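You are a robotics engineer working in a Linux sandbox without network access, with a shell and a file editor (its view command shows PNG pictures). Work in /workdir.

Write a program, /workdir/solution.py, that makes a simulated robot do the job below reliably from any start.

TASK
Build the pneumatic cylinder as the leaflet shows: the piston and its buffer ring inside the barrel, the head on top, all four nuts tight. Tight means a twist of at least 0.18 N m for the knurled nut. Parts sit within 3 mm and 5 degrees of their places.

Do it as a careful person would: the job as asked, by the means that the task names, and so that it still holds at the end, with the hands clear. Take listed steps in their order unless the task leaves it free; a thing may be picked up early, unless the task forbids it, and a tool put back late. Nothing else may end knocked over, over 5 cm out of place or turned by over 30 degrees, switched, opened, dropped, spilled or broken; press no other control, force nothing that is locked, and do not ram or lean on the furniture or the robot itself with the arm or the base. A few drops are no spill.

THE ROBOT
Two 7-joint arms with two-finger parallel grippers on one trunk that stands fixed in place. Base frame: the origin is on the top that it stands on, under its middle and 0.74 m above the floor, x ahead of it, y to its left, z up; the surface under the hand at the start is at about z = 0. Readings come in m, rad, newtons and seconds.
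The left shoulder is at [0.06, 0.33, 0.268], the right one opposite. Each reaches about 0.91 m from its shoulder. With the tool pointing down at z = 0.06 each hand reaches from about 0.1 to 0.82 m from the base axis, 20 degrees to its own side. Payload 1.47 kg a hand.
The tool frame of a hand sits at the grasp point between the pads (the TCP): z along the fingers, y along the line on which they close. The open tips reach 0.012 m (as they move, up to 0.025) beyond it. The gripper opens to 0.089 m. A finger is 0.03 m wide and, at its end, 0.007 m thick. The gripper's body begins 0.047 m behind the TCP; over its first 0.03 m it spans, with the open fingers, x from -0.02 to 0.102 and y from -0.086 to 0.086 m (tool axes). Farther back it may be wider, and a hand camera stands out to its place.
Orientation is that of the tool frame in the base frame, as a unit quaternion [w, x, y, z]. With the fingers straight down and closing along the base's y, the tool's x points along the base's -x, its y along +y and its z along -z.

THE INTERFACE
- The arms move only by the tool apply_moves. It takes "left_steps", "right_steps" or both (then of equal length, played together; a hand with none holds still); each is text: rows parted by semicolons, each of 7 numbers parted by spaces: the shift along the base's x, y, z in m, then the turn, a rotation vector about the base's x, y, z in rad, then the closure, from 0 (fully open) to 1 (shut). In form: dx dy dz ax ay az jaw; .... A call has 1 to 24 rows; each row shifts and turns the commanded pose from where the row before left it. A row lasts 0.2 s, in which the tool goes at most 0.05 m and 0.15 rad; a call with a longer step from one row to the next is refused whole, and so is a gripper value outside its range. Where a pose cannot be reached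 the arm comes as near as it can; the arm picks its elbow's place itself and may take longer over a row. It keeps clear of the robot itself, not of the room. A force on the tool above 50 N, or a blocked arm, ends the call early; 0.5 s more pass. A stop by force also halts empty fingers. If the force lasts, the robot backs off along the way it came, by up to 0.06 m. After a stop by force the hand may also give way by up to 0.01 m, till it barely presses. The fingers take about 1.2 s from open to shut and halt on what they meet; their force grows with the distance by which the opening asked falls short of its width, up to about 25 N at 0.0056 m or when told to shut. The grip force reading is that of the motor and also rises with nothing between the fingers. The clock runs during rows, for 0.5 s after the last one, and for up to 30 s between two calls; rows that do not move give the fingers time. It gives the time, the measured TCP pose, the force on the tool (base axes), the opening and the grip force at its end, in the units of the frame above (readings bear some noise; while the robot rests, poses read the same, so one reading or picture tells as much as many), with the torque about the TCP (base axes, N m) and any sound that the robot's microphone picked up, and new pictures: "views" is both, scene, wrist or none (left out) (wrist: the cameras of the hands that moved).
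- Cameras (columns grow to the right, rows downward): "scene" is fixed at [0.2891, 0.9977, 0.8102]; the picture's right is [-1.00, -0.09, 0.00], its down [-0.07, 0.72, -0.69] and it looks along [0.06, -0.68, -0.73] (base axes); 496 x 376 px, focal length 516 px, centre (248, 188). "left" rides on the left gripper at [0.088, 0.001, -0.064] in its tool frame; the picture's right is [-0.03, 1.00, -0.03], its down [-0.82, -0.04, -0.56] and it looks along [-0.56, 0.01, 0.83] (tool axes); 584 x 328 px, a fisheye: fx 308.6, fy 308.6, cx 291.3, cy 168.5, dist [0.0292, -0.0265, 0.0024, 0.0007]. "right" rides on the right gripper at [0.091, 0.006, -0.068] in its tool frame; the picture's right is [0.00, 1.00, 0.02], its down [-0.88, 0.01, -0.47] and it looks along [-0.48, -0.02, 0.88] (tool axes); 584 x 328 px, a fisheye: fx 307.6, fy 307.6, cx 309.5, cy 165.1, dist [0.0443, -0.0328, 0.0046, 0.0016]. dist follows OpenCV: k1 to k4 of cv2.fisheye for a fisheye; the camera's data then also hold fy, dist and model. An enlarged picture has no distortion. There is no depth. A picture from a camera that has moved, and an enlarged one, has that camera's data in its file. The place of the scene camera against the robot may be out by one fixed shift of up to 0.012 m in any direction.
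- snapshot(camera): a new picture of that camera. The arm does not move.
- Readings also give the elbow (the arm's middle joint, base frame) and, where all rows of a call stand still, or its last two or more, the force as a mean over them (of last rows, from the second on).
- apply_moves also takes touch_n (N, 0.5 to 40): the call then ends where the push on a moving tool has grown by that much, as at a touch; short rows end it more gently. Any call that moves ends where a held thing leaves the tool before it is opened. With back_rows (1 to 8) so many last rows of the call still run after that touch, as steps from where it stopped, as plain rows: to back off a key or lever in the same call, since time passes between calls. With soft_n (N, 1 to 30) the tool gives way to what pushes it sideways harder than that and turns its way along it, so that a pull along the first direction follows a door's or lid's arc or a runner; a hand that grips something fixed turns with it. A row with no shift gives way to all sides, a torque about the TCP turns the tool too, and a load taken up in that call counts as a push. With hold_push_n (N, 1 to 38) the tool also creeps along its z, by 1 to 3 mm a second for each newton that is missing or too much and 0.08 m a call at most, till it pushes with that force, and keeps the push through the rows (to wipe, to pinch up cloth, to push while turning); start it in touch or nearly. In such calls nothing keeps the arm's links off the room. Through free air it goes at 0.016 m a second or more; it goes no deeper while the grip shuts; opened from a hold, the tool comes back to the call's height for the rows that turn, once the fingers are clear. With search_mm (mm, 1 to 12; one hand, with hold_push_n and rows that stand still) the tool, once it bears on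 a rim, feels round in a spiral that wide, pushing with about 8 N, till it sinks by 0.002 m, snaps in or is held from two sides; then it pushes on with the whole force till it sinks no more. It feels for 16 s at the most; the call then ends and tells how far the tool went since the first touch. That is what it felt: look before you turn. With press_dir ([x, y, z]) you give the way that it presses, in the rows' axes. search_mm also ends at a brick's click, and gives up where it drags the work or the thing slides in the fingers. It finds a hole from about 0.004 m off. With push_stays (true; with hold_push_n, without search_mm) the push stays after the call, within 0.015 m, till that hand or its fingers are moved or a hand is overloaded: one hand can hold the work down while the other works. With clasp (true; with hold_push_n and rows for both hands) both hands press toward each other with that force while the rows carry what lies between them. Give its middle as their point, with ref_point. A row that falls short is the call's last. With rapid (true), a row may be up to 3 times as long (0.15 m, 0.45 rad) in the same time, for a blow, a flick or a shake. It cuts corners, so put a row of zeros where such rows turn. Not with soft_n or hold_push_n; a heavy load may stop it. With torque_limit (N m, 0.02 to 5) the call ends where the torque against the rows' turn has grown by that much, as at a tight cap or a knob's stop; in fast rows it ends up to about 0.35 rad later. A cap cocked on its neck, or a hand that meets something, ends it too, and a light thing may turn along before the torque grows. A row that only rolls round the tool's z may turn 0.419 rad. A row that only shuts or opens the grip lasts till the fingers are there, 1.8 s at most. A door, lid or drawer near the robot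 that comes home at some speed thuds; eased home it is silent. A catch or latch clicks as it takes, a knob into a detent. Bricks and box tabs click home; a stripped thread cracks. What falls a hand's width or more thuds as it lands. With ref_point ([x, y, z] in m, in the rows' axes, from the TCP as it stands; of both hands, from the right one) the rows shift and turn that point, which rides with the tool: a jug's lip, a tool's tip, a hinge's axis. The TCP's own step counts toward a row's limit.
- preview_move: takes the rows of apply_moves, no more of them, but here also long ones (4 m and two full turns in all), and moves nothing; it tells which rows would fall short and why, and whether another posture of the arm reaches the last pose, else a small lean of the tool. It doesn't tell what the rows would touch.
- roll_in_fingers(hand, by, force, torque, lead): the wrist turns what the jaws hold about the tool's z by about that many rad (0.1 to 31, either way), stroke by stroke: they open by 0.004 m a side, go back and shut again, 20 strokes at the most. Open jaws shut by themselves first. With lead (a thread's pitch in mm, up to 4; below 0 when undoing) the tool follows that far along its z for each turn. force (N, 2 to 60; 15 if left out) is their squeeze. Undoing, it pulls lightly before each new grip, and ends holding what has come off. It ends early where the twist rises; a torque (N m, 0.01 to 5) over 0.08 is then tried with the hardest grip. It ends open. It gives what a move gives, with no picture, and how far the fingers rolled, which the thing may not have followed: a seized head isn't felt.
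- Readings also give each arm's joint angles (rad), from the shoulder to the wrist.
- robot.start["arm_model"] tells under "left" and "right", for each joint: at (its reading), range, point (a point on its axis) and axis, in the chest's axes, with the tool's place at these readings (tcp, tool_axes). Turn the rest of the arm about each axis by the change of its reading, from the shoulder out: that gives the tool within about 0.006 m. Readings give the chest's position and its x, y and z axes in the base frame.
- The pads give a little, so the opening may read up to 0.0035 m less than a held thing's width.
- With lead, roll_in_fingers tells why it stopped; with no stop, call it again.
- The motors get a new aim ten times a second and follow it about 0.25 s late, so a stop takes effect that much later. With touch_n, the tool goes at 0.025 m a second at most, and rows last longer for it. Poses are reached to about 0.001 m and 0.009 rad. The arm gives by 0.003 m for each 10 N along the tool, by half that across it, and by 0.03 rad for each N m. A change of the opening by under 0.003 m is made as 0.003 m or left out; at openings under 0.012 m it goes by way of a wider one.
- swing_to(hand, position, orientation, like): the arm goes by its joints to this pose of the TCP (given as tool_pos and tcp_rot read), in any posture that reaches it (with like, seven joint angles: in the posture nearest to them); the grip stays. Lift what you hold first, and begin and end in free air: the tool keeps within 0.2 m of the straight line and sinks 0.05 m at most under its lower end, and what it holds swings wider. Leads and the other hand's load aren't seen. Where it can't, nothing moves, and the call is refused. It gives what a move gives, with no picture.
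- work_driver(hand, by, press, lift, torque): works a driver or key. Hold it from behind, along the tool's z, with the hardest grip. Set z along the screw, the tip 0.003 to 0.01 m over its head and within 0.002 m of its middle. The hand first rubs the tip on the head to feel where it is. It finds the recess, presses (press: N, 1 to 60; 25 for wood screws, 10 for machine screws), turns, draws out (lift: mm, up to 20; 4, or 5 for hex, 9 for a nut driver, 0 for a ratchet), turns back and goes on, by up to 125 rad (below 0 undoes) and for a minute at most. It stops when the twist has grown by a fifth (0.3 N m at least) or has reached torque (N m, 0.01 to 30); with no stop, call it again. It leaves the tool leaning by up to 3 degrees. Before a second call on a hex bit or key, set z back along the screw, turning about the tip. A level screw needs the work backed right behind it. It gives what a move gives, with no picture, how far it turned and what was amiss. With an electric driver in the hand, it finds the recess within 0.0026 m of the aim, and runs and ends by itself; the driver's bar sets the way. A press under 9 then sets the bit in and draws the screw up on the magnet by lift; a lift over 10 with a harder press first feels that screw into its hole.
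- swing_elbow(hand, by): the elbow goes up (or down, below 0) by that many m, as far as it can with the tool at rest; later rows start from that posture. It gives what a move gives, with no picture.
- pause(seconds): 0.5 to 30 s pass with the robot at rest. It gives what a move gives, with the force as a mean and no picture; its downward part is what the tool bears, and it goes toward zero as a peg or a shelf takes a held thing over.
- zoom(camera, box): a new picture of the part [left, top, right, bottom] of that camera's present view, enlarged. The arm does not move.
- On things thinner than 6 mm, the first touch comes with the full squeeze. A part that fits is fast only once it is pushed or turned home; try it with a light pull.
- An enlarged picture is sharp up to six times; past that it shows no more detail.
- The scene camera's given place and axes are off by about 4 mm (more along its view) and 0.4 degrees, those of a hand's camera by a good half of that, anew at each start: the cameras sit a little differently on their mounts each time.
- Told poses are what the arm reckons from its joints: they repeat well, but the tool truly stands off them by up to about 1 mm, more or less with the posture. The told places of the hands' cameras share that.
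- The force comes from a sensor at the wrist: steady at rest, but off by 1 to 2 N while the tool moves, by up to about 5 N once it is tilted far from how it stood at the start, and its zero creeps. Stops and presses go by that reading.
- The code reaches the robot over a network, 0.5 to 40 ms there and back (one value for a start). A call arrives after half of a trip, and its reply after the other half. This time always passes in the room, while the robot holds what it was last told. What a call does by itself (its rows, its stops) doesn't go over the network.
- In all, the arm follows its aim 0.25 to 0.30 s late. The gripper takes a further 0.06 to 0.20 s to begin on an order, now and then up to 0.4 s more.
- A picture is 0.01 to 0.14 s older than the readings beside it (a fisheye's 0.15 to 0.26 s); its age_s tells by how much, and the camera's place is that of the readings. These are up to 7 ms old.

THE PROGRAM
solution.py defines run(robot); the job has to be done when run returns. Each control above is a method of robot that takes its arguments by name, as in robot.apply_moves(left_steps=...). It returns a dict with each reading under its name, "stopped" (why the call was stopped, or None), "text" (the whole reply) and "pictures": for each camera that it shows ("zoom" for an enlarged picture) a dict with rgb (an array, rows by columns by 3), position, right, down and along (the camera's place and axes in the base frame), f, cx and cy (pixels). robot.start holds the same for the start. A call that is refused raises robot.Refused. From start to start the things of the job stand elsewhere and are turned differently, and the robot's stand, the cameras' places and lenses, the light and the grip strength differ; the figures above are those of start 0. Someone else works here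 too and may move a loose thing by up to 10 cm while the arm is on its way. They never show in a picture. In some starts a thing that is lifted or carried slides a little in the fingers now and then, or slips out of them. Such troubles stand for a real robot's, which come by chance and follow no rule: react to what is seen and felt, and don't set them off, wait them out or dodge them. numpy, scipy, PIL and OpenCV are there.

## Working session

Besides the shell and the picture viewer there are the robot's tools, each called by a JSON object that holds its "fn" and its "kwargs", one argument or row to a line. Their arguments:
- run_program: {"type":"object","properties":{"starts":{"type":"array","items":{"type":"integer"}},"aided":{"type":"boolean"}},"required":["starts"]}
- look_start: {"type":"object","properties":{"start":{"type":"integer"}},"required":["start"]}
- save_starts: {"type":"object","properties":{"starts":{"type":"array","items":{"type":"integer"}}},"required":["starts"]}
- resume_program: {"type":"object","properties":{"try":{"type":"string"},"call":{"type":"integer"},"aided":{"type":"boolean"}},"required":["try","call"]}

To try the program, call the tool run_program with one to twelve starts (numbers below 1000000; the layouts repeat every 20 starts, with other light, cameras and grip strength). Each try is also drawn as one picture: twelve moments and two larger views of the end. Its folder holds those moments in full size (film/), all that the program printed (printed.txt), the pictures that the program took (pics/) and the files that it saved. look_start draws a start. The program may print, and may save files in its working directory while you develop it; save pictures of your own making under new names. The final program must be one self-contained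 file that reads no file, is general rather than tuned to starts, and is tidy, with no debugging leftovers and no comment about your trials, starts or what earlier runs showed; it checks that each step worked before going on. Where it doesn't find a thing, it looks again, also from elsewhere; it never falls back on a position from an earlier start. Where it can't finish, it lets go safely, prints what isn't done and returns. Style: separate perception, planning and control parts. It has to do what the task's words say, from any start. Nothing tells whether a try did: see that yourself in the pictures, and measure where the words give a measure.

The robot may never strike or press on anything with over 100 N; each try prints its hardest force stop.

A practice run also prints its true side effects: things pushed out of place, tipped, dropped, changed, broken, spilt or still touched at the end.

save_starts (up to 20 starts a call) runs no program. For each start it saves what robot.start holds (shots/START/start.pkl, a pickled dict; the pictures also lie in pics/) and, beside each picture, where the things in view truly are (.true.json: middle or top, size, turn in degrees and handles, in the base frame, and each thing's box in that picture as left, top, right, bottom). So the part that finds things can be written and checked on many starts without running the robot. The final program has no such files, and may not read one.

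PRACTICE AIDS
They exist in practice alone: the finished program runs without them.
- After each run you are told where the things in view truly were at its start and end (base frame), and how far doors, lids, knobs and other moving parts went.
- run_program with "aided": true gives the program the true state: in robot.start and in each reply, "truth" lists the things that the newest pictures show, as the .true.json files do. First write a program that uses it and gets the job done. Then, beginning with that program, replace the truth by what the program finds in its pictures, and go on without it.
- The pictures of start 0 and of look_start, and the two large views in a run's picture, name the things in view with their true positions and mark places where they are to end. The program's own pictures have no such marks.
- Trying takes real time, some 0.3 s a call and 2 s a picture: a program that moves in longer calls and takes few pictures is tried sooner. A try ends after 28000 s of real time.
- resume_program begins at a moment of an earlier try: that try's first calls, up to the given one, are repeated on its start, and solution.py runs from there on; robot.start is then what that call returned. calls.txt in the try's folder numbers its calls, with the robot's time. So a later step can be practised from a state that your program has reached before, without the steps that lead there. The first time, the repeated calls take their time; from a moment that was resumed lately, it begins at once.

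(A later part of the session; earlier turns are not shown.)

```bash
cd /workdir; cat dev/src/e_planning.py
```

```text
# ======================================================================================
# Planning
# ======================================================================================

# How a part is taken: its width there, the grip's distance from its axis, the grip's height
# and how far the tips reach past it (mm), and the steps of the grip round the axis (degrees).
GRIPS = {"base": (60, 27, 96, 14, 90), "barrel": (48, 0, 58, 12, 15), "piston": (12, 0, 90, 14, 15),
         "ring": (30, 0, 9, 4.5, 15), "head": (28, 0, 25, 6, 15), "nut": (25.8, 0, 20, 7, 15)}
FALLEN_GRIPS = {**GRIPS, "barrel": (48, 0, 38, 12, 15), "head": (72, 0, 11, 7, 90)}
# These parts are too heavy for the pads to keep them from swinging till they hang straight.
HEAVY = ("base", "piston")
CYLINDER_GRIP = (72, 0, 98, 12, 90)
PITCHES = (0, -0.3, 0.3, -0.6, 0.6, 0.97, 1.13)
MARGINS = np.array([0.02, 0.012, 0.007, 0.003])
CRAMP = np.array([0, 0.25, 0.7, 1.6])
HOPELESS = 20

Grasp = namedtuple("Grasp", "thing pose width opening point cost")


def tool_axes(heading, pitch=0.0):
    """A hand that points down, with its camera towards the heading and its tips pitched that way."""
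    return rotation(heading * Z) @ np.diag([1.0, -1, -1]) @ rotation(pitch * Y)


def heading_of(pose):
    return bearing(pose.R[:, 1]) + np.pi / 2


def pitch_of(pose):
    return np.arctan2(pose.R[2, 0], -pose.R[2, 2])


def arm_bearing(hand, pose):
    return bearing(pose(-HAND_LENGTH * Z) - SHOULDERS[hand])


def twist_of(hand, pose, near=0.0):
    """How far the wrist is wound up from the middle of its range."""
    return near + wrap(heading_of(pose) - arm_bearing(hand, pose) - near)


def excess(value, easy, hard):
    """A cost that starts at the easy value, is 1 at the hard one and rises steeply beyond."""
    return np.maximum((value - easy) / (hard - easy), 0) ** 3


def reach_strain(hand, places, axes=-Z):
    stretch = norm(arm_joints(hand, places, axes)[1] - SHOULDERS[hand])
    fold = norm((places - HAND_LENGTH * axes - SHOULDERS[hand])[..., :2])
    return excess(stretch, 0.52, 0.62) + excess(stretch, 0.63, 0.64) + excess(fold, 0.27, 0.2)


def strain(hand, pose):
    return reach_strain(hand, pose.p, pose.axis) + excess(abs(twist_of(hand, pose)), 1.7, 2.55)


def step_between(start, end):
    return np.concatenate([end.p - start.p, rotation_vector(end.R @ start.R.T)])


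def parking_pose(hand):
    return Pose((0.26, 0.52 * SIDES[hand], 0.42), tool_axes(0, 0.45))


@lru_cache(None)
def hand_points(gap):
    return np.concatenate([solid.surface(0.01) for solid in hand_solids(gap)])


def righting(thing, tool):
    """The pitch that stands a held thing up, or lays it on its side if it is upside down."""
    angle = np.arctan2(np.cross(thing.pose.axis, Z) @ tool.R[:, 1], thing.pose.axis[2])
    if abs(angle) > 2.9:
        angle = wrap(angle - np.pi) - np.copysign(np.pi, pitch_of(tool))
    return pitch_of(tool) + angle - np.copysign(np.pi / 2, angle) * (abs(angle) > 2)


def grasps(thing, bench):
    """The ways to take a resting thing; with each, the fingers close along a level line."""
    grip = CYLINDER_GRIP if SEATS[3] in thing.fitted else (
        FALLEN_GRIPS if thing.tilt > 0.3 else GRIPS)[thing.kind]
    width, offset, height, bite = np.array(grip[:4]) * MM * thing.scale
    for spin, pitch in itertools.product(np.radians(np.arange(0, 360, grip[4])), PITCHES):
        closing = thing.pose.R @ level(spin + np.pi / 2)
        place = thing.pose(offset * level(spin) + height * Z)
        depth = min(bite, place[2] - bench - (0.0045 if pitch else 0.003))
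        point = np.array([-0.008 * np.sign(pitch), 0, fingertip(width) - depth])
        for side in (1, -1) if offset else (1,):
            axes = tool_axes(bearing(closing) + side * np.pi / 2, pitch)
            pose = Pose(place - axes @ point, axes)
            if abs(closing[2]) < 0.1 and (thing.kind in HEAVY or -0.65 < righting(thing, pose) < 1.2):
                for slack, cost in ((0.018, 0), (0.009, 0.3)):
                    yield Grasp(thing, pose, width, min(width + slack, FULL_GAP), point,
                                cost + 2 * abs(pitch) + 2 * bool(pitch) + 0.1 * (side < 0))


def seating_poses(load, seated):
    """The poses of the hand that put its load where the seated part is."""
    inverse = load.pose.inverse()
    if load.kind != "head":
        inverse = Pose(R=rotation(-heading_of(inverse) * Z)) @ inverse
    return [seated.pose @ Pose(R=rotation(k * np.pi / 2 * Z)) @ inverse for k in range(4)]


def steadying_pose(base, scale, face):
    """The hand on the two tie rods of one face, low and leaning out, so that the nuts stay free."""
    outward = base.R @ level(face * np.pi / 2)
    axes = tool_axes(bearing(outward), -0.75)
    place = base.p + (0.027 * outward + 0.048 * Z) * scale
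    return Pose(place - (fingertip(0.06 * scale) - 0.01) * axes[:, 2], axes)


def steadying_cost(planner, base, scale, face):
    """How awkward it is for one hand to steady a face while the other works on the nuts."""
    pose, other = steadying_pose(base, scale, face), OTHER[planner.hand]
    work = base(-0.027 * level(face * np.pi / 2) + 0.145 * Z)
    chains = [np.concatenate([np.linspace(*arm_joints(hand, place, axis), 6), [place - HAND_LENGTH * axis]])
              for hand, place, axis in ((planner.hand, pose.p, pose.axis), (other, work, -Z))]
    apart = norm((chains[0][:, None] - chains[1])[..., :2]).min()
    return planner.cost(pose, hand_points(0.08)) + reach_strain(other, work) + excess(apart, 0.21, 0.17)


def beyond(face, seats):
    """The nut seats on the far side of the cylinder from a face."""
    return [seat for seat in seats if level(face * np.pi / 2) @ seat[1] < 0]


def place_costs(places, thing, scene):
    """How awkward places on the bench are for work on the thing with either hand."""
    def room(solids, height):
        return np.min([solid.distance(places + height * Z) for solid in solids], 0)

    footprint = 0.065 * thing.scale if thing.kind == "base" else min(thing.radius, 0.05)
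    return (sum(reach_strain(hand, places + 0.2 * Z) for hand in SIDES)
            + excess(room(scene.surroundings(thing) + TRUNK, 0.01) - footprint, 0.07, 0.035)
            + excess(room(scene.furniture + TRUNK, 0.22), 0.19, 0.13)
            + 2 * norm(places[..., :2] - (0.28, 0)))


def free_places(thing, scene, count):
    """The best places to put a thing down, with their costs."""
    places = plane_grid((0.1, 0.5), (-0.3, 0.301), 0.015).reshape(-1, 3) + scene.bench * Z
    costs = place_costs(places, thing, scene)
    return [(costs[k], places[k]) for k in np.argsort(costs)[:count]]


def resting_poses(load, tool, scene):
    """Poses of the hand that stand its load on a free place, with their costs."""
    pitch = righting(load.at(tool @ load.pose), tool)
    for (cost, place), k in itertools.product(free_places(load, scene, 25), range(18)):
        pose = Pose(R=tool_axes(k * np.pi / 9, pitch))
        yield cost, pose.shifted(place - (*pose(load.centre)[:2], pose(load.points)[:, 2].min()))


def touching_pose(pose, load, tool):
    """A resting pose, tipped about the load's lowest edge till a heavy load hangs as it does now."""
    if load.kind not in HEAVY:
        return pose
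    edge = load.points[np.argmin(tool(load.points)[:, 2])]
    return pose.turned(rotation((pitch_of(tool) - pitch_of(pose)) * pose.R[:, 1]), pose(edge))


def stations(base, scene, planners, loose):
    """Poses for the base at which both hands can work on it and steady it, with their costs."""
    yaws = np.arange(20) * np.pi / 10
    for cost, place in free_places(base, scene, 100):
        poses = [Pose(place, rotation(yaw * Z)) for yaw in yaws]
        holds = [min(5, *(steadying_cost(planner, pose, base.scale, 0) for planner in planners))
                 for pose in poses]
        for k, pose in enumerate(poses):
            faces = [holds[(k + 5 * face) % 20] * len(beyond(face, loose)) for face in range(4)]
            yield cost + min(sum(faces[::2]), sum(faces[1::2])) / len(loose) / 2, pose


class Planner:
    """Rates poses and finds routes for one hand, on a map of how high the obstacles stand."""

    CELL, HEADROOM = 0.0025, 0.17
    GRID = plane_grid((-0.2, 0.9), (-0.85, 0.85), CELL)
    JOINT = 0.055 * unit(disc(50, (-50, 0)).surface(0.03))

    def __init__(self, hand, obstacles, overhead, bench):
        """What hangs overhead is in the way only above the height HEADROOM."""
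        self.hand = hand
        below = np.maximum(self.height_map(obstacles), bench)
        self.heights = np.stack([below, np.maximum(below, self.height_map(overhead))])

    def height_map(self, solids):
        """The tops of the solids as seen from far above, grown by each of the MARGINS."""
        sight = self.GRID.reshape(-1, 3) - 1000 * Z
        depth, _ = render(1000 * Z, unit(sight),
                          [Solid(solid.pose, solid.half, None, solid.is_round) for solid in solids])
        tops = np.maximum(norm(sight) - depth, -1).reshape(self.GRID.shape[:2]).astype(np.float32)
        discs = [cv2.getStructuringElement(cv2.MORPH_ELLIPSE, (2 * round(margin / self.CELL) + 1,) * 2)
                 for margin in MARGINS]
        return np.stack([cv2.dilate(tops, shape) for shape in discs], -1) + MARGINS.astype(np.float32)

    def lifts(self, pose, hull):
        """How far the hand would have to rise from a pose to keep each of the MARGINS."""
        elbow, wrist = arm_joints(self.hand, pose.p, pose.axis)
        points = np.concatenate([pose(hull), *(np.linspace(wrist, elbow, 8)[:5, None] + self.JOINT)])
        cells = np.round((points - self.GRID[0, 0])[:, :2] / self.CELL).astype(int)
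        i, j = np.clip(cells, 0, np.array(self.GRID.shape[:2]) - 1).T
        return (self.heights[1 * (points[:, 2] > self.HEADROOM), i, j] - points[:, 2:]).max(0)

    def cramp(self, pose, hull):
        return np.where(self.lifts(pose, hull) <= MM, CRAMP, np.inf).min()

    def cost(self, pose, hull):
        cost = strain(self.hand, pose)
        return cost + self.cramp(pose, hull) if cost < HOPELESS else np.inf

    def routes(self, start, twist, goal, hull, lowest):
        """Lists of poses that lead up, across and down to the goal, best first."""
        ends = np.array([[*pose.p[:2], lowest, arm_bearing(self.hand, pose)
                          + twist_of(self.hand, pose, near), pitch_of(pose)]
                         for pose, near in ((start, twist), (goal, 0))])
        change = ends[1] - ends[0]
        legs = int(min(max(norm(change[:2]) / 0.03, norm(change[3:]) / 0.27) + 1, 18))
        share = np.linspace(0, 1, 3 * legs + 1)
        options = []
        for bow, turning in itertools.product((0, -0.15, 0.15, -0.3, 0.3, -0.5, 0.5),
                                              ((0, 1), (0, 0.4), (0.3, 0.7), (0.6, 1))):
            places = (ends[0, :3] + np.outer(share, change[:3])
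                      + np.outer(bow * np.sin(np.pi * share), np.cross(Z, change[:3])))
            angles = ends[0, 3:] + np.outer(ramp(share, *turning), change[3:])
            track = [Pose(place, tool_axes(*angle)) for place, angle in zip(places, angles)]
            cost, route = self.raised(track, start, goal, hull)
            options.append((cost + 0.1 * (turning != (0, 1)), route))
        return [route for cost, route in sorted(options, key=lambda entry: entry[0]) if cost < HOPELESS]

    def raised(self, track, start, goal, hull):
        """A level track made into a route over the obstacles, with its cost.

        Only near its ends may the route pass things more closely than by the widest margin.
        """
        lifts = np.array([self.lifts(pose, hull) for pose in track]) + MARGINS[0] - MARGINS
        midway = [min(norm((pose.p - end.p)[:2]) for end in (start, goal)) > 0.07 for pose in track]
        options = []
        for needed in lifts.T:
            needed = maximum_filter1d(np.where(midway, lifts[:, 0], needed).clip(0), 7)
            rise = np.minimum(np.maximum.accumulate(needed), np.maximum.accumulate(needed[::-1])[::-1])
            route = [pose.shifted(lift * Z) for pose, lift in zip(track[::3], rise[::3])] + [goal]
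            cramp = np.where(lifts <= rise[:, None], CRAMP, np.inf).min(1)
            length = norm(np.diff([pose.p for pose in [start] + route], axis=0)).sum()
            effort = np.mean([strain(self.hand, pose) for pose in route[1:]])
            options.append((length + effort + cramp.mean() + 0.3 * cramp.max(), route))
        return min(options, key=lambda entry: entry[0])

    def free_turn(self, place, hull, step):
        """The pose at a place from which the hand can turn farthest clockwise, and by how many steps."""
        facing = bearing(place - SHOULDERS[self.hand])
        best, run = (None, 0), -1
        for twist in np.arange(-5, 6) * step:
            pose = Pose(place, tool_axes(facing + twist))
            run = run + 1 if self.cramp(pose, hull) <= CRAMP[1] else -1
            if run > best[1]:
                best = pose, run
        return best
```

```bash
cd /workdir; cat dev/src/f_control.py
```

```text
# ======================================================================================
# Control
# ======================================================================================

STILL = np.zeros(6)
ROLL = 0.415


class Mishap(Exception):
    """A step that did not go as planned."""


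def split(step, stride):
    """A shift and turn cut into equal rows."""
    count = int(np.ceil(max(norm(step[:3]) / stride, norm(step[3:]) / 0.14) - 1e-3))
    return [step / max(count, 1)] * count


class Arm:
    """One arm with its gripper and camera; both arms share the robot's latest readings."""

    def __init__(self, robot, hand, readings):
        self.robot, self.hand, self.readings = robot, hand, readings
        self.opening = FULL_GAP
        self.load = self.grasp = None
        self.way_out = None
        self.lens = robot.start["pictures"][hand]
        self.told_mount = self.pose.inverse() @ told_pose(self.lens)
        self.mount_error = Pose()

    def reading(self, name):
        return np.array(self.readings[f"{self.hand}_{name}"])

    @property
    def pose(self):
        axes = Rotation.from_quat(np.roll(self.reading("tcp_rot"), -1)).as_matrix()
        return Pose(self.reading("tool_pos"), axes)

    @property
    def gap(self):
        return float(self.reading("finger_gap"))

    @property
    def twist(self):
        return SIDES[self.hand] * self.reading("joint angles")[6]

    @property
    def held(self):
        return self.load.at(self.pose @ self.load.pose)

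    @property
    def hull(self):
        """Points on the hand and its load, with room for the fingers to let go."""
        if not self.load:
            return hand_points(self.gap)
        return np.concatenate([hand_points(min(self.gap + 0.008, FULL_GAP)), self.load.points])

    def solids_at(self, pose):
        return link_solids(self.hand, pose) + [solid.placed(pose) for solid in hand_solids(self.gap)]

    def rows(self, steps, openings):
        return {f"{self.hand}_steps": ";".join(
            " ".join(f"{value:.6f}" for value in (*step, 1 - min(opening / FULL_GAP, 1)))
            for step, opening in zip(steps, openings))}

    def play(self, steps, openings=None, **options):
        """Runs the rows, and tells whether something stopped them."""
        openings = openings or [self.opening] * len(steps)
        for first in range(0, len(steps), 24):
            rows = self.rows(steps[first:first + 24], openings[first:])
            self.readings.update(self.robot.apply_moves(**rows, **options))
            self.opening = openings[-1]
            if self.load and self.gap < self.grasp.width - 0.005:
                kind, self.load = self.load.kind, None
                raise Mishap(f"the {kind} slipped out of the fingers")
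            if self.readings["stopped"]:
                return True
        return False

    def legs(self, poses):
        return [step_between(*pair) for pair in zip([self.pose] + poses, poses)]

    def can_follow(self, poses):
        reply = self.robot.preview_move(**self.rows(self.legs(poses), itertools.repeat(self.opening)))
        return "fall short" not in reply["text"]

    def follow(self, route):
        """Goes along a route, with a short rest at its two sharp corners and at its end."""
        up, *across, down = (split(leg, 0.03 if self.load else 0.045) for leg in self.legs(route))
        stopped = self.play(up + [STILL] + sum(across, []) + [STILL] + down + [STILL])
        error = step_between(self.pose, route[-1])
        if stopped or norm(error[:3]) > 0.006 or norm(error[3:]) > 0.05:
            raise Mishap(f"the {self.hand} arm was held up on its way")

    def settle(self, target, point=(0, 0, 0)):
        """Brings a point of the hand onto its place as exactly as the arm's coarse steps allow."""
        for _ in range(3):
            turn = step_between(self.pose, target)[3:]
            turn *= abs(turn) > 0.0058
            shift = target(point) - self.pose.turned(rotation(turn), self.pose.p)(point)
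            shift *= abs(shift) > np.array([0.65, 0.65, 1.5]) * MM
            self.play(split(np.concatenate([shift, turn]), 0.02))

    def shift(self, offset):
        self.play(split(np.append(offset, STILL[3:]), 0.025) + [STILL])

    def feel(self, offset, force, slow=0.004):
        """Moves by the offset, slowly at the end, and tells whether it touched something."""
        way = np.append(unit(offset), STILL[3:])
        slow = min(norm(offset), slow)
        return self.play(split(way * (norm(offset) - slow), 0.005) + split(way * slow, 0.0012),
                         touch_n=force)

    def lower_to(self, target, force, overshoot=0.0):
        """Feels its way straight down, and tells how far above the target it ends."""
        self.feel((target.p[2] - overshoot - self.pose.p[2]) * Z, force, overshoot + 0.004)
        return self.pose.p[2] - target.p[2]

    def set_opening(self, opening):
        if abs(opening - self.opening) > MM:
            self.play([STILL], [opening])

    def shut_on(self, width):
        """Shuts the fingers, and tells whether something of that width is between them."""
        self.set_opening(0)
        return -0.004 < self.gap - width < 0.0025

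    def lift(self):
        """Lifts the load off the bench; a heavy one is first tipped till it hangs under the grip."""
        held, grip = self.held, self.pose(self.grasp.point)
        if held.kind in HEAVY:
            hanging = held.at(held.pose.turned(swing(unit(held.point(z=12) - grip), -Z), grip))
            edge = np.argmin(hanging.points[:, 2])
            self.load = hanging.at(self.pose.inverse() @ hanging.pose)
            self.shift(held.points[edge] - hanging.points[edge])
        self.shift(0.015 * Z)

    def let_go(self):
        self.load = None
        if not self.opening:
            self.set_opening(self.gap + 0.007)

    def withdraw(self):
        """Leaves a narrow place the way it came in."""
        if self.way_out:
            end, way = self.way_out
            self.way_out = None
            self.shift(max((end - self.pose.p) @ way, 0) * way)

    def stroke(self, back, forth, opening, height, torque):
        """Takes a new grip on a nut and turns it clockwise; tells whether the torque stopped it."""
        sag = height - self.pose.p[2] + 0.0003 * self.reading("contact_force")[2]
        regrip = [np.append(sag * Z, STILL[3:])] * bool(abs(sag) > MM) + self.rolls(back, ROLL)
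        turn = self.rolls(-forth, ROLL)
        if not regrip:
            return self.play(turn, torque_limit=torque)
        return self.play([STILL] + regrip + [STILL] + turn,
                         [opening] * (len(regrip) + 1) + [0] * (len(turn) + 1), torque_limit=torque)

    def wind_up(self, back, forth, opening, torque):
        """Takes a new grip and turns in short steps up to a torque; gives the most that it measured."""
        self.set_opening(opening)
        self.play(self.rolls(back, ROLL) + [STILL] * 3)
        zero, most = self.reading("torque")[2], 0.0
        self.set_opening(0)
        for step in self.rolls(-forth, 0.2):
            if most < torque:
                self.play([step, STILL])
                most = max(most, self.reading("torque")[2] - zero)
        return most

    @staticmethod
    def rolls(angle, stride):
        count = int(np.ceil(abs(angle) / stride - 1e-3))
        return [np.append(STILL[:3], angle / max(count, 1) * Z)] * count

    def snapshot(self):
        return self.robot.snapshot(camera=self.hand)["pictures"][self.hand]

    def zoom(self, point, radius):
        """An enlarged picture of a ball round a point."""
        camera = Camera(self.lens, self.pose @ self.told_mount)
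        half = camera.focal * np.arctan2(radius, norm(point - camera.pose.p))
        middle = np.clip(camera.project(point), 10, camera.size - 10)
        corners = np.clip([middle - half, middle + half], 0, camera.size).astype(int)
        return self.robot.zoom(camera=self.hand, box=corners.ravel().tolist())["pictures"]["zoom"]

    def calibrate(self):
        """Finds from the open fingers how the camera truly sits on the hand."""
        data = self.zoom(self.pose.p, 0.064)
        told = self.pose.inverse() @ told_pose(data)
        true, quality = mounting(told, [Picture(data, told, [])], self.gap)
        if quality > PLAUSIBLE:
            self.mount_error = told.inverse() @ true
        return quality > PLAUSIBLE + 0.2
```

```bash
cd /workdir; cat dev/src/g_job.py
```

```text
# ======================================================================================
# The job
# ======================================================================================

# Rounds of places (x, y to the hand's own side, pitch) from which the hands look at the bench.
SURVEYS = (((0.34, 0.52, 0.35), (0.42, 0.22, 0.5), (0.30, 0.15, 0.15)),
           ((0.20, 0.60, 0.25), (0.48, 0.48, 0.6), (0.37, 0.14, 0.0)))
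SURVEY_HEIGHT = 0.42
NUT_SEATS = SEATS[4:]
NUT_GRIP_HEIGHT = 121.2
RING_RELEASE_HEIGHT = 91
# Parts that take a firm push, and how far above their seats they are guided (mm).
PUSH_FITS = {"piston": 58, "head": 13}
RUN_DOWN, SNUG, TIGHT = 36.0, 0.12, 0.27
PATIENCE = 12

# A pose for a hand, the pose in free air from which it is reached, and what it is for.
Option = namedtuple("Option", "cost arm pose entry purpose", defaults=[None])


class Job:
    def __init__(self, robot):
        readings = dict(robot.start)
        self.robot = robot
        self.arms = [Arm(robot, hand, readings) for hand in SIDES]
        self.scene = Scene()
        self.loose = list(NUT_SEATS)

    # ---- Getting about ----

    def other(self, arm):
        return self.arms[arm is self.arms[0]]

    def planner(self, arm, obstacles, parked=True):
        """A planner for one arm, with the other arm parked or where it is now."""
        other = self.other(arm)
        pose = parking_pose(other.hand) if parked else other.pose
        hand = [solid.placed(pose) for solid in hand_solids(other.gap)]
        links = link_solids(other.hand, pose) + [disc(120, (190, 345), at=SHOULDERS[other.hand][:2] / MM)]
        return Planner(arm.hand, obstacles + TRUNK + hand * (not parked and bool(other.way_out)),
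                       links + hand, self.scene.bench)

    def travel(self, arm, goal, then=None):
        """Takes a hand to the goal, if it can get there and on to a further pose."""
        lowest = min(arm.pose.p[2], goal.p[2])
        if not arm.load:
            lowest = max(lowest, self.scene.bench + 0.185 if self.scene.leaflet else SURVEY_HEIGHT)
        planner = self.planner(arm, self.scene.surroundings(), parked=False)
        for route in planner.routes(arm.pose, arm.twist, goal, arm.hull, lowest)[:9:2]:
            if arm.can_follow(route + [then or goal]):
                arm.follow(route)
                return True
        return False

    def park(self, arm):
        goal = parking_pose(arm.hand)
        if norm(step_between(arm.pose, goal)) > 0.03 and not self.travel(arm, goal):
            raise Mishap(f"the {arm.hand} arm finds no way back")

    def approach(self, options, aim):
        """Brings a hand to the entry of the best option that is in reach."""
        options, failed = [option for option in options if option.cost < HOPELESS], []
        while options and len(failed) < 15:
            option = min(options, key=lambda option: option.cost + sum(
                option.arm is miss.arm and np.trace(option.pose.R.T @ miss.pose.R) > 2.85
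                for miss in failed))
            if not self.other(option.arm).way_out:
                self.park(self.other(option.arm))
            if isinstance(option.purpose, Grasp):
                option.arm.set_opening(option.purpose.opening)
            if self.travel(option.arm, option.entry, option.pose):
                option.arm.way_out = option.entry.p, unit(option.entry.p - option.pose.p)
                return option
            failed.append(option)
            options = [other for other in options if other is not option]
        raise Mishap(f"no hand can reach {aim}")

    # ---- Looking ----

    def picture(self, arm, data):
        other = self.other(arm)
        robot = (TRUNK + other.solids_at(other.pose) + link_solids(arm.hand, arm.pose)
                 + [solid.placed(arm.pose) for solid in finger_solids(arm.gap)])
        return Picture(data, told_pose(data) @ arm.mount_error, robot)

    def close_up(self, arm, thing):
        return self.picture(arm, arm.zoom(thing.centre, thing.radius + 0.012))

    def overviews(self):
        """A wide picture from each hand, in which a part that is held counts as the robot."""
        held = [arm.held for arm in self.arms if arm.load]
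        self.scene.in_hand = held[0].kind if held else None
        pictures = [self.picture(arm, arm.snapshot()) for arm in self.arms]
        for picture in pictures:
            picture.robot_solids += [Solid(solid.pose, solid.half + 0.004) for solid in solids_of(held)]
        return pictures

    def survey(self, views):
        """Looks over the whole bench from above with both hands."""
        pictures, uncalibrated = [], [] if self.scene.leaflet else list(self.arms)
        for x, y, pitch in views:
            for arm in sorted(self.arms, key=lambda arm: -SIDES[arm.hand] * arm.pose.p[1]):
                if not arm.load:
                    self.travel(arm, Pose((x, y * SIDES[arm.hand], SURVEY_HEIGHT), tool_axes(0, pitch)))
            uncalibrated = [arm for arm in uncalibrated if not arm.calibrate()]
            pictures += self.overviews()
        if not self.scene.leaflet:
            self.scene.leaflet, _ = find_leaflet(pictures, self.scene.bench)
            self.scene.bench = self.scene.leaflet.pose.p[2]
        self.scene.update(pictures)

    def take_stock(self, kind):
        """Searches the bench if any part is unaccounted for; one of this kind has to turn up."""
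        for views in SURVEYS:
            if any(map(self.scene.missing, COUNTS)):
                self.survey(views)
        for wanted in (kind, "base"):
            if not self.scene.of_kind(wanted) and wanted != self.scene.in_hand:
                raise Mishap(f"the {wanted} is nowhere to be seen")

    def locate(self, arm, thing):
        """Measures where a thing under the hand stands."""
        others = self.scene.surroundings(thing) + (arm.held.solids if arm.load else [])
        seen, score = confirm(thing, [self.close_up(arm, thing)], others, 0.006)
        if score < PLAUSIBLE:
            self.scene.replace(thing, None)
            raise Mishap(f"the {thing.kind} is not where it was")
        return self.scene.replace(thing, seen)

    def views_of_base(self, count):
        """Close pictures of the base from different sides."""
        base, options, pictures = self.scene.base, [], []
        for arm in self.arms:
            planner, hull = self.planner(arm, self.scene.surroundings()), arm.hull
            for k, back, height in itertools.product(range(12), (0.02, 0.1), (0.2, 0.28)):
                pose = Pose(base.pose.p + back * level(k * np.pi / 6) + height * Z,
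                            tool_axes(k * np.pi / 6))
                cost = planner.cost(pose, hull) + 5 * (back + height) + norm(pose.p - arm.pose.p)
                options.append(Option(cost, arm, pose, pose))
        for _ in range(count):
            view = self.approach(options, "a place from which to see the base")
            view.arm.way_out = None
            pictures.append(self.close_up(view.arm, base))
            options = [option._replace(cost=option.cost + (option.arm is not view.arm)
                                       + 4 * max(option.pose.R[:, 0] @ view.pose.R[:, 0], 0))
                       for option in options]
        return pictures

    def gauge(self):
        """Measures the base closely, which gives the bench's height and the size of the kit."""
        self.take_stock("base")
        if not self.scene.gauge(self.views_of_base(3), 0.006):
            raise Mishap("the base is not where it was")
        return True

    def check_load(self, arm):
        """Measures how the part sits in the fingers."""
        held, quality = locate_held(arm.held, arm.pose, arm.pose(arm.grasp.point),
                                    self.close_up(arm, arm.held), self.scene.surroundings())
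        if quality > 0.35:
            arm.load = held.at(arm.pose.inverse() @ held.pose)

    # ---- Handling parts ----

    def pick(self, kind):
        """Picks up a part of this kind, unless a hand has it already, and gives that arm."""
        self.take_stock(kind)
        for arm in self.arms:
            if arm.load:
                return arm
        options = []
        for thing, arm in itertools.product(self.scene.of_kind(kind), self.arms):
            planner = self.planner(arm, self.scene.surroundings(thing))
            effort = norm(thing.centre - arm.pose.p) + (kind != "base") * min(
                reach_strain(arm.hand, self.scene.base.point(z=200)), 3)
            for grasp in grasps(thing, self.scene.bench):
                cost = grasp.cost + effort + planner.cost(grasp.pose, hand_points(grasp.opening))
                rise = thing.points[:, 2].max() + 0.055 - grasp.pose.p[2]
                options.append(Option(cost, arm, grasp.pose, grasp.pose.shifted(rise * Z), grasp))
        _, arm, pose, entry, grasp = self.approach(options, f"the {kind}")
        thing = self.locate(arm, grasp.thing)
        self.scene.update(self.overviews(), keep=thing)
        drift = thing.pose @ grasp.thing.pose.inverse()
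        pose = Pose(R=tool_axes(heading_of(drift @ pose), pitch_of(pose)))
        pose = pose.shifted(drift(grasp.pose(grasp.point)) - pose(grasp.point))
        arm.settle(pose.shifted((entry.p[2] - pose.p[2]) * Z))
        if arm.lower_to(pose, 5) > 0.002:
            raise Mishap(f"the fingers met something on the way down to the {kind}")
        if not arm.shut_on(grasp.width):
            arm.set_opening(grasp.opening)
            raise Mishap(f"the fingers missed the {kind}")
        centring = -arm.pose.local(pose(grasp.point))[1] * Y
        arm.load, arm.grasp = thing.at((arm.pose.inverse() @ thing.pose).shifted(centring)), grasp
        self.scene.replace(thing, None)
        self.scene.in_hand = kind
        arm.lift()
        return arm

    def set_down(self, arm):
        """Stands the part in the hand on a place where both hands can get at it."""
        self.check_load(arm)
        if arm.load.kind == "base":
            planners = [self.planner(each, self.scene.furniture) for each in self.arms]
            poses = [(cost, pose @ arm.load.pose.inverse())
                     for cost, pose in stations(arm.load, self.scene, planners, self.loose)]
        else:
            poses = resting_poses(arm.load, arm.pose, self.scene)
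        planner, hull, options = self.planner(arm, self.scene.surroundings()), arm.hull, []
        for cost, pose in poses:
            touch = touching_pose(pose, arm.load, arm.pose)
            cost += (planner.cost(pose.shifted(2 * MM * Z), hull)
                     + norm(step_between(arm.pose, pose) * (2, 2, 0, 0, 0, 0.1)))
            options.append(Option(cost, arm, touch, touch.shifted(0.022 * Z), pose))
        _, _, touch, _, pose = self.approach(options, "a free place")
        if arm.lower_to(touch.shifted(3 * MM * Z), 5) > 0.012:
            raise Mishap(f"the {arm.load.kind} came down on something")
        arm.play(split(step_between(touch, pose), 0.005), touch_n=8)
        arm.lower_to(pose, 6, 0.003)
        thing = arm.held
        if thing.tilt < 0.2:
            thing = thing.at(thing.pose.turned(swing(thing.pose.axis, Z), thing.pose.p))
        arm.let_go()
        self.scene.in_hand = None
        thing = self.scene.replace(None, thing.resting_on(self.scene.bench))
        arm.way_out = (thing.points[:, 2].max() + 0.055) * Z, Z
        arm.withdraw()
        self.locate(arm, thing)

    def station_base(self):
        """Moves the base to where both hands can work on it, if it doesn't stand so already."""
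        self.take_stock("base")
        base = self.scene.base
        if not base or place_costs(base.pose.p, base, self.scene) > free_places(base, self.scene, 1)[0][0] + 1.5:
            self.set_down(self.pick("base"))
        return True

    def fit(self, seat):
        """Fetches a part and puts it on its seat; tells whether it is there."""
        kind = seat[0]
        arm = self.pick(kind)
        if (arm.held.tilt > 0.3 or abs(righting(arm.held, arm.pose)) > 0.15
                or reach_strain(arm.hand, self.scene.base.point(z=200)) > 6):
            self.set_down(arm)
            return False
        release = (kind, (0, 0, RING_RELEASE_HEIGHT)) if kind == "ring" else seat
        base = self.scene.base
        rise = (base.points[:, 2].max() + 0.021 - base.point(*release[1])[2]) * Z
        planner, hull = self.planner(arm, self.scene.surroundings(base)), arm.hull
        option = self.approach(
            [Option(planner.cost(pose, hull) + 0.1 * norm(step_between(arm.pose, pose)[3:])
                    - 0.3 * (kind == "nut") * twist_of(arm.hand, pose), arm, pose, pose.shifted(rise))
             for pose in seating_poses(arm.load, base.seated(release))], "the base")
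        self.check_load(arm)
        base = self.locate(arm, base)
        pose = min(seating_poses(arm.load, base.seated(release)),
                   key=lambda pose: norm(step_between(pose, option.pose)))
        arm.settle(pose.shifted(rise - 0.008 * Z), arm.load.pose.p)
        above = arm.lower_to(pose, 4, 0 if kind == "ring" else 0.003)
        if kind in PUSH_FITS and above < PUSH_FITS[kind] * MM * base.scale:
            above = arm.lower_to(pose, 28, 0.011)
        if above > (0.0095 if kind == "nut" else 0.0025):
            raise Mishap(f"the {kind} did not go down onto its seat")
        if kind == "nut":
            arm.stroke(0, min(arm.twist + 2.4, 4), 0, arm.pose.p[2], SNUG)
        arm.let_go()
        self.scene.in_hand = None
        self.scene.fit_part(seat)
        arm.withdraw()
        self.locate(arm, self.scene.base)
        return True

    # ---- Screwing ----

    def screw(self, arms, seat, angle, torque):
        """Turns a nut by an angle, stroke by stroke; tells whether it reached the torque first."""
        def grip_place():
            return self.scene.base.point(*seat[1][:2], NUT_GRIP_HEIGHT) + fingertip(width) * Z

        width = GRIPS["nut"][0] * MM * self.scene.scale
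        opening, options = width + 0.0055, []
        for arm in arms:
            planner = self.planner(arm, self.scene.surroundings(self.scene.base), len(arms) > 1)
            pose, steps = planner.free_turn(grip_place(), hand_points(opening), ROLL)
            if steps:
                cost = reach_strain(arm.hand, pose.p) + 10 / steps + 2 * norm(pose.p - arm.pose.p)
                options.append(Option(cost, arm, pose, pose.shifted(0.04 * Z), steps * ROLL))
        _, arm, pose, entry, sweep = self.approach(options, "the nut")
        arm.set_opening(opening)
        self.locate(arm, self.scene.base)
        pose = Pose(grip_place(), pose.R)
        arm.settle(pose.shifted(0.022 * Z))
        if arm.lower_to(pose, 4) > 0.002 or not arm.shut_on(width):
            raise Mishap("the fingers missed the nut")
        back, reached = 0, False
        while angle > 0 and not reached:
            reached = arm.stroke(back, sweep, opening, pose.p[2], SNUG)
            back = np.pi + wrap(heading_of(pose) - heading_of(arm.pose) - np.pi + 0.5) - 0.5
            angle -= back
            if abs(arm.gap - width) > 0.003:
                raise Mishap("the fingers lost the nut")
        if reached and torque > SNUG:
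            most = 0
            for _ in range(int(np.ceil(4 / sweep))):
                if most < torque:
                    back = np.pi + wrap(heading_of(pose) - heading_of(arm.pose) - np.pi + 0.5) - 0.5
                    most = max(most, arm.wind_up(back, sweep, opening, torque))
            reached = most > 0.21
        arm.let_go()
        arm.withdraw()
        return reached

    def run_down(self, seat):
        self.take_stock("base")
        self.screw(self.arms, seat, RUN_DOWN, SNUG)
        return True

    def steadying_options(self):
        base, options = self.scene.base, []
        for arm in self.arms:
            planner = self.planner(arm, self.scene.surroundings(base))
            for face in range(4):
                pose, nuts = steadying_pose(base.pose, base.scale, face), beyond(face, self.loose)
                if nuts:
                    cost = steadying_cost(planner, base.pose, base.scale, face) + 2 - len(nuts)
                    options.append(Option(cost, arm, pose, pose.shifted(-0.08 * pose.axis), nuts))
        return options

    def tighten(self):
        """Steadies the cylinder with one hand while the other tightens the nuts on its far side."""
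        self.take_stock("base")
        if not self.scene.base or min(option.cost for option in self.steadying_options()) > 3:
            self.set_down(self.pick("base"))
        base, score = confirm(self.scene.base, self.views_of_base(1), self.scene.furniture, 0.008)
        if score < PLAUSIBLE:
            raise Mishap("the cylinder is not where it was")
        self.scene.replace(self.scene.base, base)
        width = 0.06 * base.scale
        _, arm, pose, entry, nuts = self.approach(self.steadying_options(), "the tie rods")
        arm.set_opening(width + 0.014)
        arm.settle(entry)
        if arm.feel(pose.p - entry.p, 6) or not arm.shut_on(width):
            raise Mishap("the fingers missed the tie rods")
        for seat in nuts:
            if not self.screw([self.other(arm)], seat, 40, TIGHT):
                raise Mishap("a nut does not come tight")
            self.loose.remove(seat)
        self.park(self.other(arm))
        arm.set_opening(width + 0.014)
        arm.withdraw()
        return not self.loose

    # ---- The whole job ----

    def recover(self):
        """Brings the hands back into free air after a mishap, and looks at how things stand."""
        for arm in sorted(self.arms, key=lambda arm: -arm.pose.p[2]):
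            if not arm.load:
                arm.let_go()
            arm.withdraw()
        self.scene.update(self.overviews())

    def persist(self, step, *arguments):
        """Repeats a step until it tells that it is done."""
        for _ in range(PATIENCE):
            try:
                if step(*arguments):
                    return
            except Mishap as mishap:
                print(f"Trying again: {mishap}.")
                self.recover()
        raise Mishap("it failed too often")

    def build(self):
        self.persist(self.gauge)
        self.persist(self.station_base)
        for seat in SEATS:
            self.persist(self.fit, seat)
            if seat in NUT_SEATS:
                self.persist(self.run_down, seat)
        self.persist(self.tighten)
        self.views_of_base(2)
        for arm in self.arms:
            self.park(arm)


def run(robot):
    job = Job(robot)
    try:
        job.build()
    except Mishap as mishap:
        print(f"Not finished: {mishap}.")
```

```bash
cd /workdir; cat dev/build.py dev/wrap.py dev/m2.py dev/m3.py dev/rep.py dev/ctx.sh dev/ed.py dev/state.py; cat dev/load.py | head -80
```

```text
"""build.py final | dev [main.py] [run call]"""
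import sys,glob,pickle
src=''.join(open(f).read() for f in sorted(glob.glob('/workdir/dev/src/*.py')))
if sys.argv[1]!='final':
    src+='\n'+open('/workdir/dev/state.py').read()+'FIRST=%d\n'%(int(sys.argv[4]) if len(sys.argv)>4 else 0)+open('/workdir/dev/wrap.py').read()
    if len(sys.argv)>4:
        R=pickle.load(open('/workdir/runs/%s/rec.pkl'%sys.argv[3],'rb'));n=int(sys.argv[4])
        st=[m[2] for m in R['marks'] if m[0]==n] or [R['calls'][n-1-R['first']]['state']]
        src+='STATE=%r\n'%st[0]
    if len(sys.argv)>2: src+=open(sys.argv[2]).read()
open('/workdir/solution.py','w').write(src);compile(src,'s','exec');print(src.count('\n'),'lines')
import symtable,builtins
top=symtable.symtable(src,'s','exec');known={s.get_name() for s in top.get_symbols() if s.is_assigned() or s.is_imported() or s.is_namespace()}|set(dir(builtins))
used=set()
def walk(t):
    for s in t.get_symbols():
        if s.is_referenced() and (s.is_global() or t is top):
            used.add(s.get_name())
            if s.get_name() not in known: print('UNDEFINED',s.get_name(),'in',t.get_name())
    for c in t.get_children(): walk(c)
walk(top)
if sys.argv[1]=='final': print('unused:',known-used-set(dir(builtins)))
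import pickle,traceback,time,builtins
np.set_printoptions(precision=3,suppress=True,linewidth=200)
class Rec:
    def __init__(s,robot):
        s.r=robot;s.start=robot.start;s.Refused=robot.Refused;s.calls=[];s.job=None;s.t=robot.start.get('t',0);s.f=open('log.txt','w');s.marks=[];s.n0=FIRST
    def log(s,*a): print('%d %.0f'%(len(s.calls)+s.n0,s.t),*a,file=s.f,flush=True)
    def __getattr__(s,name):
        def call(**kw):
            r=getattr(s.r,name)(**kw);s.t=r.get('t',s.t)
            e=dict(name=name,kw=kw,reply={k:v for k,v in r.items() if k!='pictures'},pics={k:{a:b for a,b in p.items() if a!='rgb'} for k,p in r.get('pictures',{}).items()})
            if e['pics'] and s.job: e['state']=get_state(s.job);e['readings']={k:v for k,v in s.job.arms[0].readings.items() if k not in('pictures','truth','text')}
            s.calls.append(e)
            if name=='apply_moves':
                h='left' if 'left_steps' in kw else 'right';rows=np.array([list(map(float,x.split())) for x in kw[h+'_steps'].split(';')]);P=Pose(r[h+'_tool_pos'],Rotation.from_quat(np.roll(r[h+'_tcp_rot'],-1)).as_matrix())
                s.log('   mv',h[0],len(rows),'d %.1f %.1f %.1f'%tuple(rows[:,:3].sum(0)*1e3),*['%s=%s'%kv for kv in kw.items() if 'steps' not in kv[0]],'-> %.1f %.1f %.1f h%.3f p%.3f'%(*(P.p*1e3),wrap(heading_of(P)),pitch_of(P)),'j7 %.2f'%r[h+'_joint angles'][6],'F',*r[h+'_contact_force'],'T',r[h+'_torque'][2],'g %.1f'%(r[h+'_finger_gap']*1e3),'STOP '+r['stopped'][:110] if r['stopped'] else '','REACH' if 'out of reach' in r['text'] else '',*['NOTE '+l[:150] for l in r['text'].split('\n') if not l.startswith(('left','right','chest','t:','stopped'))])
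            elif name=='preview_move' and 'short' in r['text']: s.log('   PREVIEW',r['text'][:230])
            return r
        return call
def _trace(rec):
    G=globals();depth=[0]
    def wrapf(owner,name,fmt,quiet=False):
        f=G[name] if owner is None else getattr(owner,name)
        def g(*a,**k):
            depth[0]+=quiet
            try: r=f(*a,**k)
            finally: depth[0]-=quiet
            if not depth[0]:
                m=fmt(a,r)
                if m: rec.log('  '+name,m)
            return r
        G.__setitem__(name,g) if owner is None else setattr(owner,name,g)
    def d(a,b): return 'moved %.1f %.1f %.1f'%tuple((b.pose.p-a.pose.p)*1e3)
    wrapf(None,'confirm',lambda a,r:'%s %s score %.2f'%(tstr(r[0]),d(a[0],r[0]),r[1]))
    wrapf(None,'recognise',lambda a,r:'%s score %.2f'%(tstr(r[0]),r[1]),True)
    wrapf(None,'locate_held',lambda a,r:'%s slid %s turn %s q %.2f'%(a[0].kind,np.round((r[0].pose.p-a[0].pose.p)@a[1].R*1e3,1),np.round(np.degrees(rotation_vector(r[0].pose.R@a[0].pose.R.T)@a[1].R),1),r[1]))
    wrapf(None,'mounting',lambda a,r:'q %.2f'%r[1])
    wrapf(Scene,'recheck',lambda a,r:'GONE '+tstr(a[1]) if r is None else 'CHANGED %s %s'%(tstr(r),d(a[1],r)) if norm(r.pose.p-a[1].pose.p)>.004 else '',True)
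    wrapf(Scene,'gauge',lambda a,r:'%s bench %.1f scale %.4f %s'%(r,a[0].bench*1e3,a[0].scale,tstr(a[0].base)))
    wrapf(Job,'approach',lambda a,r:'%s: %s cost %.2f pitch %.2f'%(a[2],r.arm.hand,r.cost,pitch_of(r.pose)))
    def enter(name):
        f=getattr(Job,name)
        def g(self,*a,**k):
            rec.log('>',name,*[x for x in a if isinstance(x,(str,float))],*[SEATS.index(x) for x in a if isinstance(x,tuple) and x in SEATS]);rec.marks.append((len(rec.calls)+rec.n0,name,get_state(self)))
            try: return f(self,*a,**k)
            except Mishap as m:
                if not hasattr(m,'seen'): m.seen=1;rec.log('MISHAP',m)
                raise
        setattr(Job,name,g)
    for n in TRACED:
        if hasattr(Job,n): enter(n)
    init=Job.__init__
    def i2(self,robot): init(self,robot);rec.job=self
    Job.__init__=i2
TRACED='gauge station_base fit run_down tighten survey set_down screw recover inspect'.split()
_run=run
def run(robot):
    rec=Rec(robot);_trace(rec);t0=time.time()
    try: main(rec)
    except Exception: print(traceback.format_exc()[-420:])
    finally:
        rec.log('END cpu %.0f real %.0f'%(time.process_time(),time.time()-t0))
        pickle.dump(dict(calls=rec.calls,marks=rec.marks,first=FIRST,truth0=robot.start.get('truth')),open('rec.pkl','wb'))
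def main(rec): _run(rec)
PATIENCE=3
def main(rec):
    R=rec.r;h='left';p0=np.array(R.start[h+'_tool_pos'])
    def yaw():
        T=R.snapshot(camera=h)['truth'];n=min([t for t in T if 'nut' in t['name']],key=lambda t:norm(np.array(t['centre'])[:2]-p0[:2]))
        return n['yaw'],[t['yaw'] for t in T if 'head' in t['name']]
    def mv(s,**k):
        r=R.apply_moves(**{h+'_steps':s},**k);return r
    print(yaw());j0=R.start[h+'_joint angles'][6]
    def go(d,lim):
        r=mv(';'.join(['0 0 0 0 0 %f 1'%(d/12)]*12),torque_limit=lim);d=j0-r[h+'_joint angles'][6]
        print(lim,'turned %.2f'%d,bool(r['stopped']),r[h+'_torque'][2],yaw(),[l for l in r['text'].split('\n') if 'heard' in l])
        mv(';'.join(['0 0 0 0 0 0 .62']+['0 0 0 0 0 %f .62'%(d/9)]*9+['0 0 0 0 0 0 1']))
    j0=mv(';'.join(['0 0 0 0 0 0 .62']+['0 0 0 0 0 -.4 .62']*4+['0 0 0 0 0 0 1']))[h+'_joint angles'][6]
    for lim in (.15,.2,.25,.3,.35,.5,.5): go(1.5,lim)
    for lim in (.05,.08,.1,.12,.15,.18,.2,.22,.25,.28,.3,.35,.4): go(-1.5,lim)
    for tq in (.25,.4):
        r=R.roll_in_fingers(hand=h,by=3,force=60,torque=tq);print(r['text'].split('chest axes')[1][60:],r[h+'_joint angles'][6]-j0,yaw())
from load import *
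exec(open('/workdir/dev/state.py').read())
from PIL import Image
class Run:
    def __init__(s,name):
        s.dir=glob.glob('/workdir/runs/'+name.replace(':','_start'))[0];R=pickle.load(open(s.dir+'/rec.pkl','rb'));s.R=R
        s.calls={i+1+R['first']:c for i,c in enumerate(R['calls'])}
        files=[f for f in sorted(glob.glob(s.dir+'/pics/*.png'),key=lambda f:int(f.split('/')[-1].split('_')[0])) if '/000_' not in f]
        ns=[n for n,c in s.calls.items() if c['pics']];s.files=dict(zip(ns,files[len(files)-len(ns):] if len(files)>=len(ns) else files));s.npics=(len(ns),len(files))
    def data(s,n):
        d=dict(next(iter(s.calls[n]['pics'].values())))
        d['rgb']=cv2.imdecode(d['png'],1) if 'png' in d else np.array(Image.open(s.files[n]).convert('RGB'));return d
    def job(s,n,state=None):
        rd={}
        for k in sorted(s.calls):
            if k<=n and 't' in s.calls[k]['reply']: rd=s.calls[k]['reply']
        st=state or s.calls[n].get('state') or [m[2] for m in s.R['marks'] if m[0]<=n][-1]
        return set_state(types.SimpleNamespace(start=s.calls[n].get('readings',rd)),st)
    def arm(s,job,n): return job.arms[s.calls[n]['kw']['camera']=='right']
    def pic(s,n):
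        j=s.job(n);return j.picture(s.arm(j,n),s.data(n))
    def truth(s,n): return truth(s.calls[n]['reply'])
    def show(s,ns,cols=3,scale=.7):
        ims=[]
        for n in ns:
            im=np.ascontiguousarray(s.data(n)['rgb'][...,::-1]);cv2.putText(im,str(n),(3,16),0,.6,(0,255,255),1);ims.append(im)
        mont(ims,cols,'/tmp/m.png',scale)
if __name__=='__main__': Run(sys.argv[1]).show(list(map(int,sys.argv[4:])),int(sys.argv[2]),float(sys.argv[3]))
#!/bin/bash
# ctx.sh run pattern before after [max]
grep -m ${5:-1} -B $3 -A $4 -E "$2" /workdir/runs/${1/:/_start}/log.txt | sed -E 's/STOP stopped in row ([0-9]+) \([a-z ]+\): (.{22}).*/STOP \1 \2/; s/ +/ /g' | cut -c1-165
def sub(f,a,b,n=1):
    f='/workdir/dev/src/'+[x for x in __import__('os').listdir('/workdir/dev/src') if x.startswith(f)][0] if len(f)==1 else f
    s=open(f).read();assert s.count(a)==n,(f,a[:60],s.count(a));open(f,'w').write(s.replace(a,b))
def _p(p): return (p.p.tolist(),p.R.tolist())
def _P(p): return Pose(p[0],np.array(p[1]))
def _t(t): return t and (t.kind,_p(t.pose),float(t.scale),[SEATS.index(s) for s in t.fitted])
def _T(t): return t and Thing(t[0],_P(t[1]),t[2],tuple(SEATS[k] for k in t[3]))
def get_state(job):
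    S=job.scene
    return dict(bench=float(S.bench),scale=float(S.scale),sized=S.sized,leaflet=_t(S.leaflet),things=[_t(t) for t in S.things],fitted=[SEATS.index(s) for s in S.fitted],in_hand=S.in_hand,loose=[SEATS.index(s) for s in job.loose],
      arms=[dict(opening=float(a.opening),load=_t(a.load),grasp=a.grasp and (float(a.grasp.width),a.grasp.point.tolist()),way_out=a.way_out and [w.tolist() for w in a.way_out],told=_p(a.told_mount),err=_p(a.mount_error),
        lens={k:(np.array(v).tolist()) for k,v in a.lens.items() if k!='rgb'}) for a in job.arms])
def set_state(robot,st):
    start=dict(robot.start);start['pictures']={h:dict(a['lens'],rgb=np.zeros((328,584,3))) for h,a in zip(SIDES,st['arms'])}
    robot.start=start;job=Job(robot);S=job.scene
    S.bench,S.scale,S.sized,S.in_hand=st['bench'],st['scale'],st['sized'],st['in_hand'];S.leaflet=_T(st['leaflet']);S.things=[_T(t) for t in st['things']];S.fitted=tuple(SEATS[k] for k in st['fitted']);job.loose=[SEATS[k] for k in st['loose']]
    for a,s in zip(job.arms,st['arms']):
        a.opening=s['opening'];a.load=_T(s['load']);a.grasp=s['grasp'] and Grasp(None,None,s['grasp'][0],None,np.array(s['grasp'][1]),0);a.way_out=s['way_out'] and tuple(map(np.array,s['way_out']));a.told_mount=_P(s['told']);a.mount_error=_P(s['err'])
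    return job
def tstr(t): return '%s[%.1f %.1f %.1f y%.1f t%.1f]'%(t.kind,*(t.pose.p*1e3),np.degrees(bearing(t.pose.R[:,0])),np.degrees(t.tilt)) if t else 'None'
import sys,glob,pickle,time,types
sys.path.insert(0,'/workdir/tools')
from mont import mont
for _f in sorted(glob.glob('/workdir/dev/src/*.py')): exec(compile(open(_f).read(),_f,'exec'),globals())
np.set_printoptions(precision=3,suppress=True,linewidth=170)
def truth(r):
    T={}
    for t in r['truth']: T.setdefault(t['name'].split()[-1],[]).append(t)
    return T
def mkpic(p,corr=None):
    tool=Pose(p['tp'],p['tR']);pose=told_pose(p)
    if corr is not None: pose=pose@corr
    rs=[s.placed(tool) for s in finger_solids(p['gap'])]+TRUNK
    for h,(tp,tR,q) in p.get('both',{}).items():
        rs+=link_solids(h,Pose(tp,tR))
        if h!=p['hand']: rs+=[s.placed(Pose(tp,tR)) for s in hand_solids(.089)]
    q=Picture(p,pose,rs);q.tool=tool;q.gap=p['gap'];return q
def draw(pic,solids,others=[],k=1,reach=.001,im=None):
    if im is None: im=cv2.resize(np.ascontiguousarray(pic.rgb[...,::-1]),None,fx=k,fy=k,interpolation=cv2.INTER_CUBIC)
    m=EdgeMatch(pic,solids,others,reach)
    good=m.strength*ramp(abs(m.misses)/(.3*MM+m.pixel),1.6,.8)
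    for (u,v),g in zip(pic.project(m.points)*k-.5,good): cv2.circle(im,(int(u*16),int(v*16)),14,(0,255,0) if g>.5 else (0,0,255),-1,cv2.LINE_AA,4)
    return im
def survey_pics(f):
    P=pickle.load(open(f,'rb'));pics=[]
    for h in SIDES:
        fp=[mkpic(P[k]) for k in P if k.startswith(h+'finger') and not k.endswith('s1')]
        for p in fp: p.robot_solids=[];p.pose=p.tool.inverse()@p.pose
        m,q=mounting(fp[0].pose,fp,fp[0].gap)
        pics+=[mkpic(P[h+str(k)],fp[0].pose.inverse()@m) for k in range(3)]
    name=f.split('start')[1].split('/')[0]
    return name,pics,truth({'truth':pickle.load(open('/workdir/dev/layouts.pkl','rb'))[int(name)%20]})
SURVEY_FILES=sorted(glob.glob('/workdir/runs/01[24]_start*/pics.pkl'))
```

```bash
cd /workdir; for s in 1 2 8 11 12 13; do echo "== $s"; grep -n "Trying again\|Not finished" runs/023_start$s/log.txt | cut -c1-200; done; ls runs/023_start11 | head -20
```

```text
== 1
== 2
== 8
== 11
== 12
== 13
calls.txt
film
film.png
log.txt
pics
printed.txt
rec.pkl
solution.py
```

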